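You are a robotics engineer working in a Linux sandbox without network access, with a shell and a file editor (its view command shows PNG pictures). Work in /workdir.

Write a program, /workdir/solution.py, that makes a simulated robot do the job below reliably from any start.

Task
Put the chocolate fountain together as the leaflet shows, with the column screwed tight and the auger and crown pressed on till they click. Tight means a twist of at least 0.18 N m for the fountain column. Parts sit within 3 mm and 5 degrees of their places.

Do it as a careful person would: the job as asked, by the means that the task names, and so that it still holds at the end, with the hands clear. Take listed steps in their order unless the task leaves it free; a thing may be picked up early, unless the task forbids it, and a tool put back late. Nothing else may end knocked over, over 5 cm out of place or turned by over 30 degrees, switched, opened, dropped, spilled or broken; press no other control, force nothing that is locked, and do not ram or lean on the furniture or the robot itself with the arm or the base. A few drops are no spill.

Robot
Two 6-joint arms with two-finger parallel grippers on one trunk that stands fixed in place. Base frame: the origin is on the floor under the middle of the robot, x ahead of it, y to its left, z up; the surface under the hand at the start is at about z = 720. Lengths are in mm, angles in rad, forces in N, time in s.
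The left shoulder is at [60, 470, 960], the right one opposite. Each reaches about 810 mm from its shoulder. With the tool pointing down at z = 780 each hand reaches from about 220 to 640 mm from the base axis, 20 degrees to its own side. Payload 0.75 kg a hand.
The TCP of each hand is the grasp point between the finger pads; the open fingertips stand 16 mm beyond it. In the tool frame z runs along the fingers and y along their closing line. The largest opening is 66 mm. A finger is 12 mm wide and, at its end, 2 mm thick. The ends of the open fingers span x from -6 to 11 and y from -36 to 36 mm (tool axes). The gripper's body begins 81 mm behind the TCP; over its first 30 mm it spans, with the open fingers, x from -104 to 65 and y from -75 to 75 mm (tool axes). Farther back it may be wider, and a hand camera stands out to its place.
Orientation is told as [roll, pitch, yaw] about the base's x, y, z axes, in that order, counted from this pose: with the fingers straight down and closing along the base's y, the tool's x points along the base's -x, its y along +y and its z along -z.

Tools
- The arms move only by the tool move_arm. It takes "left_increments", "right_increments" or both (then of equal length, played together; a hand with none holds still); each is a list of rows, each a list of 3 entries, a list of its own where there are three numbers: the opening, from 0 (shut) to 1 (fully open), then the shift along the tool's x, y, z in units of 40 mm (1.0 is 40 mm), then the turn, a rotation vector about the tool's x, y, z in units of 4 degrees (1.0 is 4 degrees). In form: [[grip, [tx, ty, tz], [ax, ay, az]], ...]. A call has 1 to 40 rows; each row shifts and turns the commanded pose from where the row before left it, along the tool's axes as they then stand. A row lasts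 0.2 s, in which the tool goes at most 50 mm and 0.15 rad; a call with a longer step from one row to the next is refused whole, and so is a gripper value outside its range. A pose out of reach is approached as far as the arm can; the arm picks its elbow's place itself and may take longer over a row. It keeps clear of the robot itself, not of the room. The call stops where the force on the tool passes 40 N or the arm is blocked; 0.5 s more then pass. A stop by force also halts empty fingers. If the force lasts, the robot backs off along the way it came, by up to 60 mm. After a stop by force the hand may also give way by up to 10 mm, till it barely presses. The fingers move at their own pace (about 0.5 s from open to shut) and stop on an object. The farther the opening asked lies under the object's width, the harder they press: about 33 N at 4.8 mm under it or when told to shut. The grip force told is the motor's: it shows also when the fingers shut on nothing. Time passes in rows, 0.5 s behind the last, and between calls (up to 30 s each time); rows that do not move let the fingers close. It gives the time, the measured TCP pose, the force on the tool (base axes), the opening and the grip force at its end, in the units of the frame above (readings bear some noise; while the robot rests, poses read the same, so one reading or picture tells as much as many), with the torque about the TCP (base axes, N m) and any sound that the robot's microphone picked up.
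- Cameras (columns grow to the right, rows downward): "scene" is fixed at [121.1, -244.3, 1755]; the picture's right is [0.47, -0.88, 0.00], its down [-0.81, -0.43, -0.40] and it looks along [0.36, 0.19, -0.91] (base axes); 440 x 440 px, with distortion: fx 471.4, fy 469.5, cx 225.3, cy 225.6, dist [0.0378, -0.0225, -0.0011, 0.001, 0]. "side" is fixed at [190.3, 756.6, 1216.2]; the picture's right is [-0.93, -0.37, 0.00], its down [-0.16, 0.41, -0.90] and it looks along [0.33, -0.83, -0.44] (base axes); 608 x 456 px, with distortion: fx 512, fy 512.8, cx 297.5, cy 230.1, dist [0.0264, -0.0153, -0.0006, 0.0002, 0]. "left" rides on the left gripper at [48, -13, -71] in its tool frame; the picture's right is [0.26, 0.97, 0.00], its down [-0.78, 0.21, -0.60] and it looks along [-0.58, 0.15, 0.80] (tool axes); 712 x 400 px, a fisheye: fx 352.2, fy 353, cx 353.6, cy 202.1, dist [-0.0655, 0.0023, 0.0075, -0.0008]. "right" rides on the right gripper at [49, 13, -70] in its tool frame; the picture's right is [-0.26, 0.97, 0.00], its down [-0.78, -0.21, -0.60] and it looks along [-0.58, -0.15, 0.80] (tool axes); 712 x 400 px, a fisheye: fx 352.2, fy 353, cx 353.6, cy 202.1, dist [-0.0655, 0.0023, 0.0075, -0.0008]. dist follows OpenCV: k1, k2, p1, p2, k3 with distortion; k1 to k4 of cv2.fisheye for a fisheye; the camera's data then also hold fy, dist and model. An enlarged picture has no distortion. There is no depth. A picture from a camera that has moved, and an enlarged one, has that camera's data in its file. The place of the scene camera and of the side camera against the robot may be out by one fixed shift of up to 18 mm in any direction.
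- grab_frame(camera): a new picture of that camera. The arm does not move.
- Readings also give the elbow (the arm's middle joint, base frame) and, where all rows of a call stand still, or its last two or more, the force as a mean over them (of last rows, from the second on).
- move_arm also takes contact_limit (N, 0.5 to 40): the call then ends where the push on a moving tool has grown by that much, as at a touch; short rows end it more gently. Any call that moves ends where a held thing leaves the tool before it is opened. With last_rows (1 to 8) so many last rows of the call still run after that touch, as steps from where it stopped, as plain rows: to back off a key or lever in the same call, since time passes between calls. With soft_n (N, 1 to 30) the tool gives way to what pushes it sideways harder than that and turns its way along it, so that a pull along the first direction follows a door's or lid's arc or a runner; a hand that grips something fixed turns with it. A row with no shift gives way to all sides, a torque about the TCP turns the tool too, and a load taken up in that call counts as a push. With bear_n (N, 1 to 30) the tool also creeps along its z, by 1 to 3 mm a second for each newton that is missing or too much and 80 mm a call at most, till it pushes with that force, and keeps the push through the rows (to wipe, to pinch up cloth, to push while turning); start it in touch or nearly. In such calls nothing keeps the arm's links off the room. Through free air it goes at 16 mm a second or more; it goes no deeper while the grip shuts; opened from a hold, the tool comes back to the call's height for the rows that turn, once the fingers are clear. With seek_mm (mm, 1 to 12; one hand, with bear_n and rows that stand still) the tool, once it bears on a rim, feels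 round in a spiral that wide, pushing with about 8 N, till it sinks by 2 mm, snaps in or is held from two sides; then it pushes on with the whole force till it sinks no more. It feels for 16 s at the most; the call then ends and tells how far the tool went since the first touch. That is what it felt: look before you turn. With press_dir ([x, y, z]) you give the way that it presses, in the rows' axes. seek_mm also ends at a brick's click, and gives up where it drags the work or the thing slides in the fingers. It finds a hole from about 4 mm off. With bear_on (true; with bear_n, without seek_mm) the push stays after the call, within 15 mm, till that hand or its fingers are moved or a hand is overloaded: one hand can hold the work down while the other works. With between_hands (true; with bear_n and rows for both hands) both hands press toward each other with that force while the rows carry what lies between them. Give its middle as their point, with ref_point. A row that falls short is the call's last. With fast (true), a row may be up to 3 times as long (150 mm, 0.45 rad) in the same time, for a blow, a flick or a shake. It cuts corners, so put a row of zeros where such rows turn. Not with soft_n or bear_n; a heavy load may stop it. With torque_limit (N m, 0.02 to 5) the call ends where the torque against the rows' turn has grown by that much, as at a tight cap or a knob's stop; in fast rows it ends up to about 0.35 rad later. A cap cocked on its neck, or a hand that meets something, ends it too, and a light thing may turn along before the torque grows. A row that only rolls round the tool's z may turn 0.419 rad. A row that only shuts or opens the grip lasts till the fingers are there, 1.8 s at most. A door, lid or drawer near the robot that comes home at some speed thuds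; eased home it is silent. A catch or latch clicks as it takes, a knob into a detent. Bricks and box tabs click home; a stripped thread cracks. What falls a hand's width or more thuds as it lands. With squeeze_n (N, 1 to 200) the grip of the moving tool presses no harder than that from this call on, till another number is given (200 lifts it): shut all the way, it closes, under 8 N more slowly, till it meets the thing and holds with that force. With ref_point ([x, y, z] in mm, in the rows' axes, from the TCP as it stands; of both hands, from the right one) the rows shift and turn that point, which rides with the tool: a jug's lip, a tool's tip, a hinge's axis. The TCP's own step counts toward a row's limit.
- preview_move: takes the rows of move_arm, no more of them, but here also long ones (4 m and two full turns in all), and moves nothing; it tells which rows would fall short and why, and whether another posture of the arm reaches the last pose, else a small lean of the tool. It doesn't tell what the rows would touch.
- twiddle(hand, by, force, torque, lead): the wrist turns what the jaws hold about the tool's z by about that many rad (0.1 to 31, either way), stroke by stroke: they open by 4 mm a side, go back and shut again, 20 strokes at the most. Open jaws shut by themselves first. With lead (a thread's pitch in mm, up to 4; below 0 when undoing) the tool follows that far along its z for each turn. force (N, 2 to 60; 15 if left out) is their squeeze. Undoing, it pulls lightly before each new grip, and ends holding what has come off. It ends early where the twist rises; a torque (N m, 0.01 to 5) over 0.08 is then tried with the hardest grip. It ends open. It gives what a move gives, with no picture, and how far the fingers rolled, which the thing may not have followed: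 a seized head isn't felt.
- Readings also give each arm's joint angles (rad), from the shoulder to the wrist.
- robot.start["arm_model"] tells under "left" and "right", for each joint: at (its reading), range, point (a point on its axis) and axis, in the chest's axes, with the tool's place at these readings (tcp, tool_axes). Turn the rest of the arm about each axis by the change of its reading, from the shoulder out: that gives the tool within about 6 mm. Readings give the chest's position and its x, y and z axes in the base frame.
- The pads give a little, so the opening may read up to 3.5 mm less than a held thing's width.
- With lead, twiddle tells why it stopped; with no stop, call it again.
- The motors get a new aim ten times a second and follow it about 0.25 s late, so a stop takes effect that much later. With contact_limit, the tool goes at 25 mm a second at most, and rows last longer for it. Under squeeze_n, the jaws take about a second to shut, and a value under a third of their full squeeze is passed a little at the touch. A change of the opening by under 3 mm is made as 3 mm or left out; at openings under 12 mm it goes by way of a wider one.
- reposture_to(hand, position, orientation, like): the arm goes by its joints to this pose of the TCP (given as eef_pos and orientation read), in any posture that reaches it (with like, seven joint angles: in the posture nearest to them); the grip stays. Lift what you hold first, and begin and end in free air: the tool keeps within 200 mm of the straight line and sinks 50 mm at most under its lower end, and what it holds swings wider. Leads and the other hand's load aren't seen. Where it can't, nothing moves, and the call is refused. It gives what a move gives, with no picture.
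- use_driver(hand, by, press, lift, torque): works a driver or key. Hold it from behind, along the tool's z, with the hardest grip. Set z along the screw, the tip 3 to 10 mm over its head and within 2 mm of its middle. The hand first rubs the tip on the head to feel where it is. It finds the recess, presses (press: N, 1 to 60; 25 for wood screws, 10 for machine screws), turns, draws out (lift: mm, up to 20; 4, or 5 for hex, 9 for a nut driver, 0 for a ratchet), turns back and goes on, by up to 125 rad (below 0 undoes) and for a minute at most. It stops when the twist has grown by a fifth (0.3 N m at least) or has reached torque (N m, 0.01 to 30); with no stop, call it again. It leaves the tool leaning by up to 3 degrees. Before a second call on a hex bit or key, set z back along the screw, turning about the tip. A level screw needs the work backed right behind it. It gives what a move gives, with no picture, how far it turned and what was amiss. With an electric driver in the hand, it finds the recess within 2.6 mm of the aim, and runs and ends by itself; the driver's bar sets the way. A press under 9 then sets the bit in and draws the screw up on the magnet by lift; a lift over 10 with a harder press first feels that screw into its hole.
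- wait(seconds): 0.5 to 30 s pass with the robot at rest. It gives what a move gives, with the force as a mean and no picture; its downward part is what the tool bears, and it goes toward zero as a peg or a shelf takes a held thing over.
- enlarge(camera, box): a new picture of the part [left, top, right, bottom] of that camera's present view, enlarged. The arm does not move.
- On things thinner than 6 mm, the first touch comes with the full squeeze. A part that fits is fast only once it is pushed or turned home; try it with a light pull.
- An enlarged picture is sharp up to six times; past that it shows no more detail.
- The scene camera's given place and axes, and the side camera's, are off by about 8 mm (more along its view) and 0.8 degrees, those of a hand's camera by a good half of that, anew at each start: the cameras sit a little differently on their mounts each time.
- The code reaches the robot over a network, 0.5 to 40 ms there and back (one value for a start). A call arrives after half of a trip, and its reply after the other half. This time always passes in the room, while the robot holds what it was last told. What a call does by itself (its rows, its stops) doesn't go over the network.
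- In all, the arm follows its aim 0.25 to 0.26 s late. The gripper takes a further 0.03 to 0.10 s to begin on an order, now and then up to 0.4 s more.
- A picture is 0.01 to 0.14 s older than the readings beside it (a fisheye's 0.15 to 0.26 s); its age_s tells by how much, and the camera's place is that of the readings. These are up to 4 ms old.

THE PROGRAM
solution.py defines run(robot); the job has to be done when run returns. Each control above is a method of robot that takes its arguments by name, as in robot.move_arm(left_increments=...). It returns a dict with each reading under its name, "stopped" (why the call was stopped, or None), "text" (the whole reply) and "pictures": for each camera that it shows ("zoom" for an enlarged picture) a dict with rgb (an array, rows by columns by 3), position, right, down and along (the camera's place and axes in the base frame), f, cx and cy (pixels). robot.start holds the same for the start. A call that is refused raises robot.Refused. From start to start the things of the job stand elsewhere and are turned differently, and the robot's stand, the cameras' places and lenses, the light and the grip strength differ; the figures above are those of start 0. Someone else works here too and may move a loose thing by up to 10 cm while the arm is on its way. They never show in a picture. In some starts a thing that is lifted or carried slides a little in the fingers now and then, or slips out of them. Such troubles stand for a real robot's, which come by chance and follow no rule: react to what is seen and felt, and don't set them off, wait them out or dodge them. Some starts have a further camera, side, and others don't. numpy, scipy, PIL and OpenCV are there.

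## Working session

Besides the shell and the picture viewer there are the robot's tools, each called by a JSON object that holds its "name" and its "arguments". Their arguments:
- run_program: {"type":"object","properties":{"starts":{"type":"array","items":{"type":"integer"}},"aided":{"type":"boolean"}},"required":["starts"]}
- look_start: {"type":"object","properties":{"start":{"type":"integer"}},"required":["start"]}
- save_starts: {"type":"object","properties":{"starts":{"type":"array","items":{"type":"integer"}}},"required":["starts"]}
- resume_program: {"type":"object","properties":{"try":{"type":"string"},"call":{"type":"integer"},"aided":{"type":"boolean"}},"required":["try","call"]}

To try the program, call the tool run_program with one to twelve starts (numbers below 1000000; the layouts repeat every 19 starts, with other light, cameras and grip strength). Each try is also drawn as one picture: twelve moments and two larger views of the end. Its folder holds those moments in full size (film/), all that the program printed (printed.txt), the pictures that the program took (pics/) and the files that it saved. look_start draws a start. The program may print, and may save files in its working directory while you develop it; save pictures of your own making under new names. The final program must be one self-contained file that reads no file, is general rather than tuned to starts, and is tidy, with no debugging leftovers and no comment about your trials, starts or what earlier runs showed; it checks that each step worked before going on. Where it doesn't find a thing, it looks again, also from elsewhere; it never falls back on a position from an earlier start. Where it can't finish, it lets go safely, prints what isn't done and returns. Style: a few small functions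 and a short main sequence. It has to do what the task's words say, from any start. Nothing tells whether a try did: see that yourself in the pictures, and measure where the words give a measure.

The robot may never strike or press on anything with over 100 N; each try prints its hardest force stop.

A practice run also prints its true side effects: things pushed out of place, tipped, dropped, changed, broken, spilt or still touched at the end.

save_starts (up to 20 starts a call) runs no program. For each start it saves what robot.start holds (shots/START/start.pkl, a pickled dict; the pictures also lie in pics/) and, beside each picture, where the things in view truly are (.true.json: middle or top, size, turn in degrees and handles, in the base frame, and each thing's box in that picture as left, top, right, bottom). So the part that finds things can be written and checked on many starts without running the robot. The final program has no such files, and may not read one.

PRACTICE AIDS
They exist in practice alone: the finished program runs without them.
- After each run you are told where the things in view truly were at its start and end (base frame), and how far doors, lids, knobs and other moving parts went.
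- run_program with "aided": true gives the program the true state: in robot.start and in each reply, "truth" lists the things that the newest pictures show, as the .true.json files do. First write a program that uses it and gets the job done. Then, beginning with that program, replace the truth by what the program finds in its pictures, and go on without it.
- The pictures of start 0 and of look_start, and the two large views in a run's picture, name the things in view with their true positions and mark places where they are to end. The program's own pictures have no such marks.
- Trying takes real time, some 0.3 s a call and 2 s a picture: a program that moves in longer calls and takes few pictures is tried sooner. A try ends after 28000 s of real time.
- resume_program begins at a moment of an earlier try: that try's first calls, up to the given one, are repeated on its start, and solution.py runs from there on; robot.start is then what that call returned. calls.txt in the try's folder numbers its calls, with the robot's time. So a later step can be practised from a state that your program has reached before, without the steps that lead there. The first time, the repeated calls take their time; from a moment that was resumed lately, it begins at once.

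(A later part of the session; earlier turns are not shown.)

View /workdir/tmp/a.png

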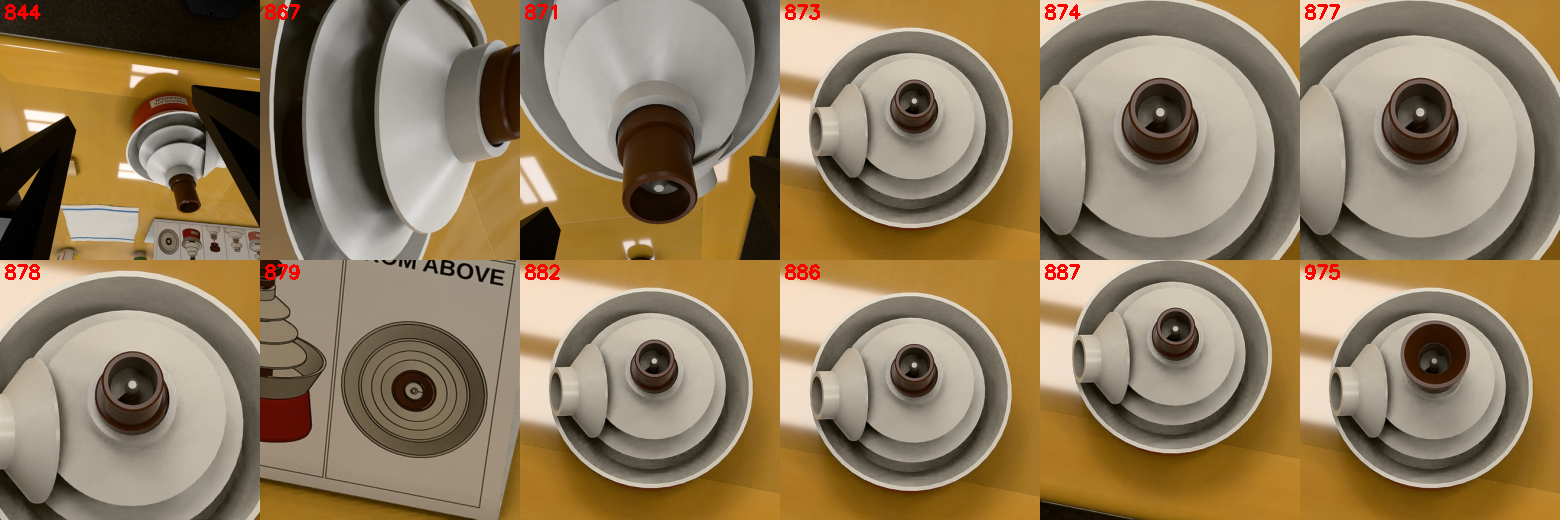

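```bash
cd /workdir && ls && wc -l src/*.py && cat src/p4_bench.py
```

```text
__pycache__
cal.py
cal2.py
ck.py
data
dev.py
ed.py
fing.py
fo.py
geo.py
lg
mk
mkd
mkf
off.py
pics
rs
runs
sag.py
scr.py
sh.py
shots
sk
sm
solution.py
src
start0
t1.py
t2.py
t3.py
t4.py
t5.py
t6.py
t_aug.py
t_aug2.py
t_aug3.py
t_aug4.py
t_body.py
t_col.py
t_ctl.py
t_g2.py
t_grp.py
t_guess.py
t_mask.py
t_plan.py
t_screw.py
t_spot.py
t_stats.py
t_why.py
tmp
zs.py
     1 src/blob.py
    54 src/dbg.py
    49 src/dbg2.py
    19 src/dbg3.py
    22 src/dbg4.py
    31 src/e1.py
    34 src/e10.py
    20 src/e11.py
    37 src/e2.py
    15 src/e3.py
    25 src/e4.py
    16 src/e5.py
    12 src/e6.py
    57 src/e7.py
    49 src/e8.py
    28 src/e9.py
    66 src/kin0.py
   246 src/p1_geometry.py
   205 src/p2_vision.py
   261 src/p3_arm.py
   325 src/p4_bench.py
   144 src/p5_plan.py
   189 src/p6_handle.py
   126 src/p7_main.py
  2031 total
# ---------------------------------------------------------------- the table and what is on it

# The height of each part's place over the underside of the base.
SEATS = {'base': 0, 'basin': 60, 'auger': 76, 'column': 63.6,
         'large tier': 97.6, 'middle tier': 125.6, 'small tier': 151.6, 'crown': 187.2}
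THREAD, THREAD_PITCH = 6.0, 3.0
LANDMARKS = ('base', 'basin', 'large tier', 'middle tier', 'small tier')
# The ways a part can rest on the table, as the lean of its axis in degrees.
RESTING = {'auger': [0, 90], 'column': [96.1, 0], 'crown': [0, 180, 67]}


def resting(name, degrees):
    """The pose of a part that rests on the table with its middle over the origin."""
    shape, angle = SHAPES[name], degrees * DEG
    lowest = (shape.corners @ [-np.sin(angle), np.cos(angle)]).min()
    return shift(-np.sin(angle) * shape.height / 2, 0, TABLE - lowest) @ turn(y=angle)


def grid(xs, ys):
    return np.stack(np.meshgrid(xs, ys, indexing='ij'), -1)


def surface(shape):
    """Points all over a part, about 6 mm apart."""
    rings = np.vstack([np.linspace(a, b, 1 + int(norm(b - a) / 6), endpoint=False)
                       for a, b in zip(shape.corners, np.roll(shape.corners, -1, 0))])
    return np.vstack([circle(r, z, around(1 + int(r))) for r, z in rings])


def wide_picture(observer, x=0, y=0, half=9):
    """A picture of a square part of an observer's view, given by the slopes of its rays."""
    return observer.picture(apply(observer.camera, np.array([[x - half, y - half, 1], [x + half, y + half, 1]])))


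class Bench:
    """What is known of the table: the parts' poses, the free room and the clutter.
    Like an arm it is an observer, with a camera (the scene's) and pictures."""
    CELLS = grid(np.arange(180., 900, 5), np.arange(-800., 800, 5))

    def __init__(self, robot):
        self.robot, self.arms = robot, [Arm(robot, 'right'), Arm(robot, 'left')]
        self.camera, self.levelled = camera_pose(robot.start['pictures']['scene']), False
        self.poses, self.built, self.lost = {}, ['base'], []
        self.thread = THREAD          # how far the column has yet to be screwed down
        self.bare, self.clutter = None, cKDTree([[0, 0, 0]])
        self.overviews = []           # the scene camera's first and last wide picture

    def picture(self, points):
        """A picture of these points; the arms are left out."""
        picture = Picture(self.robot, 'scene', self.camera, points)
        for arm in self.arms:
            for limb in arm.limbs():
                picture.cover(apply(picture.view, limb))
        return picture

    @property
    def fountain(self):
        """The part by which the fountain, as far as it is built, is known."""
        return 'basin' if 'basin' in self.built or norm(self.off_seat('basin')) < 25 else 'base'

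    def likely_spots(self, picture, name, rest):
        """Shifts that take a part from this resting pose to where the picture has its tone, off the floor
        and apart from the known parts. They come patch by patch, with more weight where the view has changed."""
        shape, steps = SHAPES[name], np.arange(0, 100, 2.5)
        patch, ring = shift(*grid(steps, steps).reshape(-1, 2).T), circle(shape.radius + 50, TABLE, around(12))
        tone, (first, last) = cv2.blur(picture.tones[shape.skin[-1][0]], (15, 15)), self.overviews
        changed = cv2.blur(np.float32(norm(last.lab - first.lab, axis=2) > 15), (5, 5))
        taken = self.obstacles(*self.lost, *self.built * (name == self.fountain), name)
        for spots in shift(*self.CELLS[::20, ::20].reshape(-1, 2).T)[:, None] @ patch:
            middles = apply(spots @ rest, shape.skin[len(shape.skin) // 2][1]).mean(1)
            likely = ((picture.values(tone, middles[None])[0] > .2)
                      & (picture.values(picture.tones['dark'], apply(spots, ring)).mean(1) < .45)
                      & (taken.query(middles, distance_upper_bound=30)[0] > 25))
            if likely.any():
                yield spots[likely], 1 + 2 * last.values(changed, middles[None, likely])[0]

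    def guesses(self, picture, name):
        """Likely poses of a part: where it was, where it belongs, and the best few in a wide picture
        for each way that it can rest."""
        shape, raised = SHAPES[name], shift(z=SEATS[name] if name == self.fountain else 0)
        if name in self.poses:
            yield self.poses[name]
        if name in self.poses and [name] == list(SEATS)[len(self.built):][:1]:
            yield self.seat(name)
        if name == 'auger':
            yield from (peg @ shift(z=Peg.TOP) for peg in self.guesses(picture, 'peg'))
        for degrees in RESTING.get(name, [0]):
            headings = turn(z=around(48)[:48 if degrees % 180 else 12 if name == 'peg' else 1])
            rests, stride, found = raised @ headings @ resting(name, degrees), min(len(headings), 3), []
            for spots, weights in self.likely_spots(picture, name, rests[0]):
                for poses in spots[::stride] @ rests[:, None]:
                    scores = picture.scores(shape, picture.view @ poses) * weights[::stride]
                    found.append((scores.max(), poses[scores.argmax()]))
            for _ in range(3):
                score, best = max(found, key=lambda item: item[0], default=(0, None))
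                if score > .08:
                    yield best
                    found = [item for item in found if norm(shape.middle(item[1]) - shape.middle(best)) > 25
                             or item[1][:3, 2] @ best[:3, 2] < -.6]

    def examine(self, observer, name, guess):
        """Look closely at a guess. Gives how well it matches, and the pose of the part or of all built parts."""
        shape, group = SHAPES[name], {name: guess}
        if name == 'basin' and name in self.built:
            group = {part: shift(*(guess - self.seat(name))[:3, 3]) @ self.seat(part) for part in self.built}
        picture, middle = observer.picture(cage(shape, guess, 22)), shape.middle(guess)
        depth = unit(self.camera[:3, 3] - middle) * (15 if not self.levelled else 1 if observer is self else 5)
        loose = .003 if len(group) > 1 else 1 if lean(guess) < .5 else 2.5
        doubts = [4, 4, *np.multiply([2, .03, .03, .04], loose)]
        change, match = fit_parts(picture, [(SHAPES[part], pose) for part, pose in group.items()], middle,
                                  np.vstack([np.diag(doubts), np.r_[depth, 0, 0, 0]]),
                                  self.parts(set(self.poses) - {*group, *self.lost, 'peg', 'auger'}))
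        toned = observer is not self or picture.likeness(shape, (picture.view @ change @ guess)[None])[0] > .6
        return match * toned, {part: change @ pose for part, pose in group.items()}

    def confirm(self, observer, name, guesses, least=SEEN):
        """Note the pose of a part, or of the fountain, by the best of some guesses. Tells whether it is seen."""
        poses = {}
        for guess in guesses:
            match, found = self.examine(observer, name, guess)
            if match > least:
                least, poses = match, found
            if match > SURE:
                break
        self.poses.update(poses)
        if name == 'auger' and poses and lean(poses[name]) < .2 and abs(poses[name][2, 3] - TABLE - Peg.TOP) < 7:
            self.poses['peg'] = poses[name] @ shift(z=-Peg.TOP)
        return bool(poses)

    def find(self, observer, picture):
        """Look for the lost parts in an observer's wide picture."""
        for name in list(self.lost):
            if self.confirm(observer, name, self.guesses(picture, name)):
                self.lost.remove(name)

    def survey(self):
        """See with the scene camera where the fountain and the parts on the table are now."""
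        placed = (self.fountain, *self.built, *(arm.load for arm in self.arms))
        names = [self.fountain] + [name for name in (*LANDMARKS, 'crown', 'column', 'auger') if name not in placed]
        self.lost = [name for name in names
                     if name not in self.poses or not self.confirm(self, name, [self.poses[name]], SURE)]
        overview = wide_picture(self)
        self.overviews = [(*self.overviews, overview)[0], overview]
        self.find(self, overview)
        for x, y in grid([0, -.25, .25], [0, -.25, .25]).reshape(-1, 2):
            if self.lost:
                self.find(self, wide_picture(self, x, y, .22))
        if not self.levelled and len(set(LANDMARKS) & set(self.poses)) >= 3:
            self.level()
        self.map_clutter(overview)

    def level(self):
        """Correct the scene camera's pose so that the upright parts stand on a level table."""
        rows, wanted = [], []
        for pose in (self.poses[name] for name in LANDMARKS if name in self.poses):
            x, y, z = pose[:3, 3]
            rows += [[1, y, 500 - x], [0, 0, 300], [0, -300, 0]]
            wanted += [TABLE - z, -300 * pose[0, 2], -300 * pose[1, 2]]
        rise, about_x, about_y = np.linalg.lstsq(np.array(rows), np.array(wanted), rcond=None)[0]
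        change = nudged(np.eye(4), [0, 0, rise, about_x, about_y, 0], [500, 0, TABLE])
        self.camera, self.levelled = change @ self.camera, True
        self.poses = {name: self.bedded(name, change @ pose, self.camera) for name, pose in self.poses.items()}

    @staticmethod
    def bedded(name, pose, camera):
        """The nearest resting pose that looks the same from the camera."""
        shape, eye = SHAPES[name], camera[:3, 3]
        rests = [shift(z=TABLE + Peg.TOP)] * (name == 'auger')
        rests += [resting(name, degrees) for degrees in RESTING.get(name, [0])]
        rest, ray = min(rests, key=lambda rest: abs(lean(rest) - lean(pose))), shape.middle(pose) - eye
        spot = eye + ray * (shape.middle(rest)[2] - eye[2]) / ray[2]
        x, y = (pose @ inv(rest))[:2, 0]
        return shift(*spot[:2]) @ turn(z=np.arctan2(y, x)) @ rest

    def map_clutter(self, overview):
        """Tell bare table from the floor and from other things, which count as 100 mm high."""
        def disc(mm):
            return cv2.getStructuringElement(cv2.MORPH_ELLIPSE, (mm // 5 * 2 + 1,) * 2)

        rgb, bare, view = np.float32(overview.rgb), overview.tones['table'], inv(self.camera)
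        light = np.median(rgb[bare > 0, 0])
        for name in self.poses:
            overview.cover(apply(view, self.cloud([name])))
        pixels = overview.project(apply(view, vector(*np.moveaxis(self.CELLS, -1, 0), TABLE)))
        red, _, blue = np.moveaxis(sample(rgb, pixels), -1, 0)
        other = sample(overview.open * (1 - bare), pixels) > .5
        floor = cv2.dilate(cv2.erode(np.uint8(other & (red < .45 * light)), disc(15)), disc(25)) > 0
        marks = other & ~floor & ((red < .75 * light) | (blue > 1.15 * red))
        clutter = cv2.morphologyEx(np.uint8(other & ~floor) & cv2.dilate(np.uint8(marks), disc(25)),
                                   cv2.MORPH_OPEN, disc(5)) > 0
        self.bare = 5 * cv2.distanceTransform(np.uint8(~floor & ~clutter & (red > 0)), cv2.DIST_L2, 5)
        spots = self.CELLS[::2, ::2][clutter[::2, ::2]]
        self.clutter = cKDTree(np.vstack([vector(*spots.T, TABLE + z) for z in range(20, 101, 20)] + [[0, 0, 0]]))

    def seat(self, name):
        """The upright pose in which a part belongs; the column's is on its thread."""
        return shift(*self.poses['base'][:3, 3]) @ shift(z=SEATS[name] + self.thread * (name == 'column'))

    def stand(self, place):
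        """Note that the fountain stands at this place, with each built part on its seat."""
        self.poses['base'] = shift(*place)
        self.poses.update({name: self.seat(name) for name in self.built})

    def build_in(self, name):
        self.built.append(name)
        self.stand([*self.poses['base'][:2, 3], TABLE])

    def off_seat(self, name):
        """How far a part's middle is from where it belongs."""
        if name not in self.poses or 'base' not in self.poses:
            return np.full(3, np.inf)
        return SHAPES[name].middle(self.poses[name]) - SHAPES[name].middle(self.seat(name))

    def sits(self, name):
        """Whether a part is down on its seat, and level."""
        off = self.off_seat(name)
        return norm(off[:2]) < 4 and off[2] < 2.5 and lean(self.poses[name]) < 4 * DEG

    def rise(self, name, pose):
        """How far a part has to rise from this pose to be well clear of what is in or around it."""
        part, others = apply(pose, surface(SHAPES[name])), self.obstacles(name).data
        near = cKDTree(part[:, :2]).query(others[:, :2], distance_upper_bound=12)[0] < 12
        return max(others[near, 2].max(initial=0) - part[:, 2].min(), 5) + 25

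    def parts(self, names):
        return [(SHAPES[name], self.poses[name]) for name in names]

    def cloud(self, names):
        return np.vstack([apply(self.poses[name], surface(SHAPES[name])) for name in names] or [[0, 0, 0]])

    def obstacles(self, *but):
        return cKDTree(self.cloud([name for name in self.poses if name not in but]))


def clearance(tree, centres, radii, floor=-np.inf):
    """For each posture, the least room (up to about 60 mm) between its balls and the points or floor."""
    distance = np.minimum(tree.query(centres, distance_upper_bound=100)[0], 100)
    return (np.minimum(distance, centres[..., 2] - floor) - radii).min(-1)


def route(bench, arm, goal, margin=20):
    """Postures that lead to the goal over whatever is in the way, as low as that allows."""
    tree, best = bench.obstacles(arm.load), (-np.inf, None)
    ends = arm.tool(np.array([arm.aim, goal]))
    for level in np.arange(ends[:, 2, 3].min(), 1150, 30):
        high = arm.solve(shift(z=np.clip(level - ends[:, 2, 3], 0, None)) @ ends)
        folded = np.clip(.45 - high[:, 2:3], 0, None) * [0, -.5, 1, 0, -.5, 0]
        stops = [arm.aim, *np.clip(high + folded, [-3, -3, 0, -3, .22, -2.9], [3, 3, 3, 3, 2.15, 2.9]), goal]
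        path = np.array([arm.aim] + [q for a, b in zip(stops, stops[1:]) for q in between(a, b, 15)])
        bulk, tools = arm.bulk(path, arm.opening), arm.tool(path)
        room = np.minimum(clearance(tree, *bulk, TABLE), arm.trunk_room(*bulk) + margin)
        if arm.load:
            points = apply(tools @ arm.held, surface(SHAPES[arm.load])[::5])
            room = np.minimum(room, clearance(tree, points, 0, TABLE))
        away = norm(tools[:, None, :3, 3] - ends[:, :3, 3], axis=2)
        spare = (room - np.minimum(margin, (room[[0, -1]] - 2 + .2 * away).min(1))).min()
        cluttered = clearance(bench.clutter, *bulk)
        spare = min(spare, cluttered.min() - min(0, cluttered[0] - 10, cluttered[-1] - 10))
        if spare >= 0:
            return stops[1:]
        best = max(best, (spare, stops[1:]), key=lambda option: option[0])
    if best[0] < -margin:
        raise Mishap(f'no free way for the {arm.name} arm')
    return best[1]


def travel(bench, arm, goal):
    arm.trim = arm.trim / 2
    arm.follow(route(bench, arm, goal), 25 if arm.load else 38)


# ---------------------------------------------------------------- calibration

def viewpoints(bench, arm):
    """Safe postures from which the hand camera sees several parts, each unlike those before it."""
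    q = np.random.default_rng(0).uniform([-1.3, -.3, .8, -.7, .5, -1.6], [1.3, .9, 2.3, .7, 1.7, 1.6], (30000, 6))
    tools = arm.tool(q)
    middles = np.array([SHAPES[name].middle(bench.poses[name]) for name in LANDMARKS if name in bench.poses])
    x, y, z = np.moveaxis(apply(inv(tools @ arm.eye()), middles), -1, 0)
    seen = ((z < 480) & (abs(x) < .75 * z) & (abs(y) < .6 * z) & ((y < -.3 * z) | (abs(x) < .3 * z))).sum(1)
    safe = (abs(tools[:, 2, 3] - 950) < 90) & (tools[:, 0, 3] > 250) & (lean(tools) > 2.3) & (seen > 0)
    q, seen = q[safe], seen[safe]
    bulk = arm.bulk(q, FULL_OPENING)
    seen *= np.minimum(clearance(bench.obstacles(), *bulk), clearance(bench.clutter, *bulk)) > 50
    seen *= bulk[0][..., 0].max(1) < middles[:, 0].max() + 100
    if np.count_nonzero(seen) < 60:
        raise Mishap(f'the {arm.name} hand has no view of the parts')
    q = q[seen >= min(np.sort(seen)[-60], 3)]
    chosen = [q[norm(q - q.mean(0), axis=1).argmin()]]
    while len(chosen) < 12:
        unlike = norm((q[:, None] - chosen) * [2, 2, 1, 1.5, 1.5, .7], axis=2).min(1)
        chosen.append(q[unlike.argmax()])
    return chosen


def learn(arm, picture, scene):
    """Improve the arm's model from one picture; scene(error) gives what should be in it."""
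    count = len(arm.error)
    noise = np.diag(np.square([.4, .4, .4, .002, .002, .002]))
    x, spread, match = fit(picture, lambda x: [(shape, twist(x[..., count:]) @ pose) for shape, pose in scene(x)],
                           np.r_[arm.error, np.zeros(6)], block_diag(arm.doubt, noise))
    if match > SEEN:
        arm.error, arm.doubt = x[:count], spread[:count, :count]
    return match > SEEN


def calibrate(bench, arm):
    """Find the hand camera's place from the fingers, and the arm's errors from views of the parts."""
    parts = [(SHAPES[name], bench.poses[name]) for name in LANDMARKS if name in bench.poses]
    mounted, views = False, 0
    for q in viewpoints(bench, arm):
        travel(bench, arm, q)
        picture = wide_picture(arm, half=.75)
        if not mounted:
            picture.open[:] = 1
            mounted = learn(arm, picture, lambda x: [(Fingers(arm.opening), inv(arm.eye(x)))])
            arm.cover_fingers(picture)
        if mounted:
            views += learn(arm, picture, lambda x: [(shape, inv(arm.tool(arm.q, x) @ arm.eye(x)) @ pose)
                                                    for shape, pose in parts])
        if views == 6:
            arm.calibrated = True
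            return
    arm.error, arm.doubt = 0 * ARM_DOUBT, np.diag(ARM_DOUBT ** 2)
    raise Mishap(f'the {arm.name} arm could not be calibrated')
```

```bash
cd /workdir && cat src/p7_main.py && cat src/p6_handle.py
```

```text
# ---------------------------------------------------------------- the job

def look_for(bench, *names):
    """Survey the table with both arms out of the way. If the fountain or one of these parts
    is not found, look for it through the hand cameras too."""
    bench.survey()
    wanted = {bench.fountain, *names}
    for arm in bench.arms:
        for q in viewpoints(bench, arm)[:7] if arm.calibrated and wanted & set(bench.lost) else ():
            if wanted & set(bench.lost):
                travel(bench, arm, q)
                bench.find(arm, wide_picture(arm, half=.75))
        retire(bench, arm)
    if wanted & set(bench.lost):
        raise Mishap('not found: ' + ', '.join(bench.lost))


def prepare(bench):
    """Find the parts and calibrate both arms."""
    look_for(bench)
    if not bench.levelled:
        raise Mishap('too few parts are in view')
    for arm in bench.arms:
        if not arm.calibrated:
            calibrate(bench, arm)
            retire(bench, arm)


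def make_room(bench):
    """Move those parts now from which the growing fountain would keep the hands."""
    look_for(bench)
    for name in EDGES:
        later = foreseen(bench, name)
        leg = name not in bench.lost and relay(bench, later, name, plan(later, name)[0].cost - 1.5)
        if leg:
            take(bench, name, leg)
            set_down(bench, leg.arm, leg.end)
            retire(bench, leg.arm)
            look_for(bench, name)


def put_on(bench, name):
    """Bring a part to its seat, by way of the table if no one grasp suits both ends."""
    for _ in range(4):
        if name not in bench.built:
            look_for(bench, name)
            if name not in CLICKING and bench.sits(name):
                bench.build_in(name)
        if name in bench.built:
            return
        leg, last = plan(bench, name)
        take(bench, name, leg)
        (fit_on if last else set_down)(bench, leg.arm, leg.end)
        retire(bench, leg.arm)
    raise Mishap(f'the {name} has not got to its seat')


def see_column(bench, arm):
    """See where the column stands, and how far above its seat."""
    if not bench.confirm(arm, 'column', [bench.seat('column')]):
        raise Mishap('the column is not where it was')
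    bench.thread = max(bench.poses['column'][2, 3] - TABLE - SEATS['column'], 0)
    bench.stand([*(bench.poses['column'] @ shift(z=100))[:2, 3], TABLE])


def screw_tight(bench, torques):
    """Screw the column down, stroke by stroke, till two strokes running find it tight on its seat."""
    look_for(bench)
    leg, span = best_stroke(bench)
    found_tight = 0
    for _ in range(3 + int(7 * np.pi / span)):
        reach_for(bench, 'column', leg._replace(start=spun_like(bench.seat('column'), leg.start)))
        see_column(bench, leg.arm)
        found_tight = found_tight + 1 if stroke(bench, leg, span, torques) else 0
        if found_tight >= 2 and bench.thread < 1.5:
            bench.thread = 0
            print(f'The column is tight, at {torques[-1] - np.median(torques):.2f} N m.')
            return
    raise Mishap('the column does not get tight on its seat')


def retire(bench, arm):
    if norm(arm.aim - arm.rest) > .2:
        travel(bench, arm, arm.rest)


def clear_hands(bench):
    """Put down what is still held, unless it already rests on the fountain, and take both arms away."""
    for arm in bench.arms:
        if arm.opening < 1:
            arm.load = None
        if arm.load and arm.load not in bench.built and norm((arm.load_pose - bench.seat(arm.load))[:3, 3]) > 9:
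            lift(bench, arm)
            carry(bench, arm, shift(z=120) @ parking(bench, arm))
            bench.survey()
            set_down(bench, arm, parking(bench, arm))
        if arm.grip < 1:
            let_go(bench, arm)
        retire(bench, arm)


def attempt(bench, step, *arguments):
    """Do a step with clear hands, again if it goes wrong. Tells whether it got done."""
    for _ in range(7):
        try:
            clear_hands(bench)
            step(bench, *arguments)
            return True
        except Mishap as mishap:
            print(f'{step.__name__}: {mishap}')
    return False


def run(robot):
    bench = Bench(robot)
    steps = {name: (put_on, name) for name in ('basin', 'auger', 'column')}
    steps['screwing the column tight'] = (screw_tight, [])
    steps.update({name: (put_on, name) for name in ('large tier', 'middle tier', 'small tier', 'crown')})
    undone = list(steps)
    if attempt(bench, prepare):
        attempt(bench, make_room)
        while undone and attempt(bench, *steps[undone[0]]):
            undone.pop(0)
    if not attempt(bench, look_for):
        undone.append('the last look at the fountain')
    print('Not done: ' + ', '.join(undone) if undone else 'The fountain is assembled.')
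# ---------------------------------------------------------------- handling

# The heights over its seat at which each part comes to an edge that it has to pass.
EDGES = {'basin': [16], 'auger': [14], 'column': [114], 'large tier': [84, 28], 'middle tier': [56, 26],
         'small tier': [30], 'crown': [8.5]}
CLICKING = ('auger', 'crown')
TIGHT = .28          # N m over the torque of free turning


def spun_like(pose, other):
    """The pose, turned about its own axis to face as the other does."""
    x, y = (inv(pose) @ other)[:2, 0]
    return pose @ turn(z=np.arctan2(y, x))


def see_load(bench, arm):
    """Measure how the part lies in the hand; it may have slid or swung between the pads."""
    tool, shape = arm.tool(), SHAPES[arm.load]
    picture, axes = arm.picture(cage(shape, arm.load_pose, 20)), block_diag(tool[:3, :3].T, tool[:3, :3].T)
    fits = [fit_parts(picture, [(shape, arm.load_pose)], tool[:3, 3],
                      np.diag([slid, 1.5, slid, .05, slid / 30, .05]) @ axes, bench.parts(bench.built))
            for slid in (2, 6, 14)]
    change, match = fits[np.argmax([match - .04 * rank for rank, (_, match) in enumerate(fits)])]
    if match < SEEN:
        raise Mishap(f'the {arm.load} is not seen in the hand')
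    arm.held = inv(tool) @ spun_like(change @ arm.load_pose, arm.load_pose)


def see_fountain(bench, observer, name, pose):
    """Measure where the fountain stands, looking past the named part at this pose. Tells whether it is seen."""
    place = bench.poses['base'][:3, 3]
    bench.stand(place)
    parts, top = bench.parts(bench.built), np.r_[place[:2], bench.cloud(bench.built)[:, 2].max()]
    picture = observer.picture(np.vstack([cage(*part, 10) for part in parts]))
    change, match = fit_parts(picture, parts, top, np.diag([3, 3, 1, .002, .002, .002]), [(SHAPES[name], pose)])
    if match > SEEN:
        bench.stand(place + apply(change, top)[0] - top)
    return match > SEEN


def reach_for(bench, name, leg):
    """Look at the part from close by and put the open fingers around it."""
    arm = leg.arm
    if not np.isfinite(leg.cost):
        raise Mishap(f'no grasp suits the {name}')
    travel(bench, arm, arm.solve(leg.start @ leg.grasp @ shift(z=-STAND_OFF)))
    if not bench.confirm(arm, name, [leg.start]):
        raise Mishap(f'the {name} is not where it was')
    arm.set_opening(gape(leg.width))
    arm.close_in(spun_like(bench.poses[name], leg.start) @ leg.grasp)


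def grip(arm, width):
    arm.set_opening(0)
    if not .7 * width - 1 < arm.opening < width + 7:
        raise Mishap('the fingers missed their hold')


def take(bench, name, leg):
    """Grasp the part, lift it and see how it lies in the hand."""
    arm = leg.arm
    reach_for(bench, name, leg)
    grip(arm, leg.width)
    arm.load, arm.held = name, inv(arm.tool()) @ spun_like(bench.poses[name], leg.start)
    lift(bench, arm)
    see_load(bench, arm)


def lift(bench, arm):
    arm.glide(shift(z=bench.rise(arm.load, arm.load_pose)) @ arm.tool(arm.aim), 6)


def carry(bench, arm, pose):
    """Bring the held part over this pose."""
    travel(bench, arm, arm.solve(shift(z=bench.rise(arm.load, pose)) @ pose @ inv(arm.held)))


def hover(bench, arm, pose, height):
    """Hold the part this high over a pose, a little outward of it, and see that it has not slid."""
    place = shift(*2 * arm.outward(pose[:3, 3]) + [0, 0, height]) @ pose
    for _ in range(3):
        wanted = place @ inv(arm.held)
        arm.glide(wanted, 6)
        see_load(bench, arm)
        if norm(untwist(inv(place) @ wanted @ arm.held) * [1, 1, 1, 90, 90, 0]) < 3:
            return
        arm.glide(shift(z=12) @ place @ inv(arm.held), 6)
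    raise Mishap(f'the {arm.load} keeps sliding in the hand')


def let_go(bench, arm):
    """Open the hand and back it off."""
    if arm.load:
        bench.poses[arm.load] = bench.seat(arm.load) if arm.load in bench.built else arm.load_pose
    arm.load = None
    arm.set_opening(gape(arm.opening))
    arm.take_stock()
    arm.glide(arm.tool() @ shift(z=-STAND_OFF), 8)
    arm.set_opening(FULL_OPENING)


def set_down(bench, arm, pose):
    """Put the held part on the table."""
    carry(bench, arm, pose)
    with suppress(Mishap):
        see_load(bench, arm)
    arm.glide(shift(z=14) @ pose @ inv(arm.held), 6)
    if all(arm.sink(pose[:3, 3] - [0, 0, 1], 3) > 8 for _ in range(2)):
        raise Mishap(f'the {arm.load} does not come down on the table')
    let_go(bench, arm)


def pass_edge(bench, arm, seat, edge):
    """Ease the held part over an edge; where it catches, lift it and aim anew, and then a little
    to each side. Gives the seat."""
    for aside in [0, 0, *circle(1.3, 0, around(4))]:
        hover(bench, arm, seat, edge + 18)
        if not any(see_fountain(bench, observer, arm.load, arm.load_pose) for observer in (arm, bench)):
            raise Mishap('the fountain is not where it was')
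        aimed, seat = seat, spun_like(bench.seat(arm.load), seat)
        if norm((seat - aimed)[:2, 3]) < 3:
            arm.sink(seat[:3, 3] + aside + [0, 0, edge - 4], 0)
            see_load(bench, arm)
            off = (arm.load_pose - seat)[:3, 3] - aside
            if off[2] < edge - 2 and norm(off[:2]) < 2.5 and lean(arm.load_pose) < 3 * DEG:
                return seat
        arm.glide(shift(z=seat[2, 3] + edge + 30 - arm.load_pose[2, 3]) @ arm.tool(), 6)
    raise Mishap(f'the {arm.load} does not go on')


def lower(bench, arm, seat):
    """Lower the held part over its edges, and whatever else it catches on, to its seat."""
    edges = EDGES[arm.load]
    for _ in range(5):
        for edge in edges:
            seat = pass_edge(bench, arm, seat, edge)
        depth = 12 if arm.load in CLICKING else 0
        edges = [arm.sink(seat[:3, 3] - [0, 0, depth], 1) - depth]
        if edges[0] < 7 or arm.clicked:
            return


def press(arm):
    """Press the held part down, harder and harder, till it clicks."""
    for force in (12, 18, 23, 27, 30, 33, 36):
        if not arm.clicked:
            arm.bear(force, arm.held[:3, 3])
    arm.bear(0, arm.held[:3, 3])


def fit_on(bench, arm, seat):
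    """Put the held part onto the fountain. It counts as built in once it clicks or is seen to sit."""
    name, arm.clicked = arm.load, False
    carry(bench, arm, seat)
    try:
        lower(bench, arm, seat)
        if name in CLICKING:
            press(arm)
    finally:
        if name in CLICKING and arm.clicked:
            bench.build_in(name)
    let_go(bench, arm)
    if name not in CLICKING and bench.confirm(arm, name, [bench.seat(name)]) and bench.sits(name):
        bench.build_in(name)


def stroke(bench, leg, span, torques):
    """Grip the column and turn it clockwise, bearing down so that the base stays put, and by small steps
    once its seat is near. Adds to the list of torques felt, and tells whether they show it to be tight."""
    arm, turned, tight = leg.arm, 0, False
    grip(arm, leg.width)
    arm.take_stock()
    pose = spun_like(bench.seat('column'), leg.start)
    pose = pose @ shift(y=(inv(pose) @ arm.tool())[1, 3])
    grasp = inv(pose) @ arm.tool()
    arm.bear(8)
    while turned < span and not tight:
        free = (bench.thread - 1) * 2 * np.pi / THREAD_PITCH - turned
        step = min(np.clip(free, 2.5 * DEG, 24 * DEG), span - turned)
        angles = turned + np.linspace(0, step, 2 + int(step / (6.1 * DEG)))[1:]
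        arm.follow(arm.solve(shift(z=-angles * THREAD_PITCH / 2 / np.pi) @ pose @ turn(z=-angles) @ grasp), 38)
        torques.append(arm.resistance)
        rise = torques[-2:] - np.median(torques)
        tight = turned > 0 and rise.mean() > TIGHT and rise[-1] > TIGHT
        turned += step
    arm.bear(0)
    bench.stand([*(arm.tool() @ inv(grasp) @ shift(z=100))[:2, 3], TABLE])
    let_go(bench, arm)
    return tight
```

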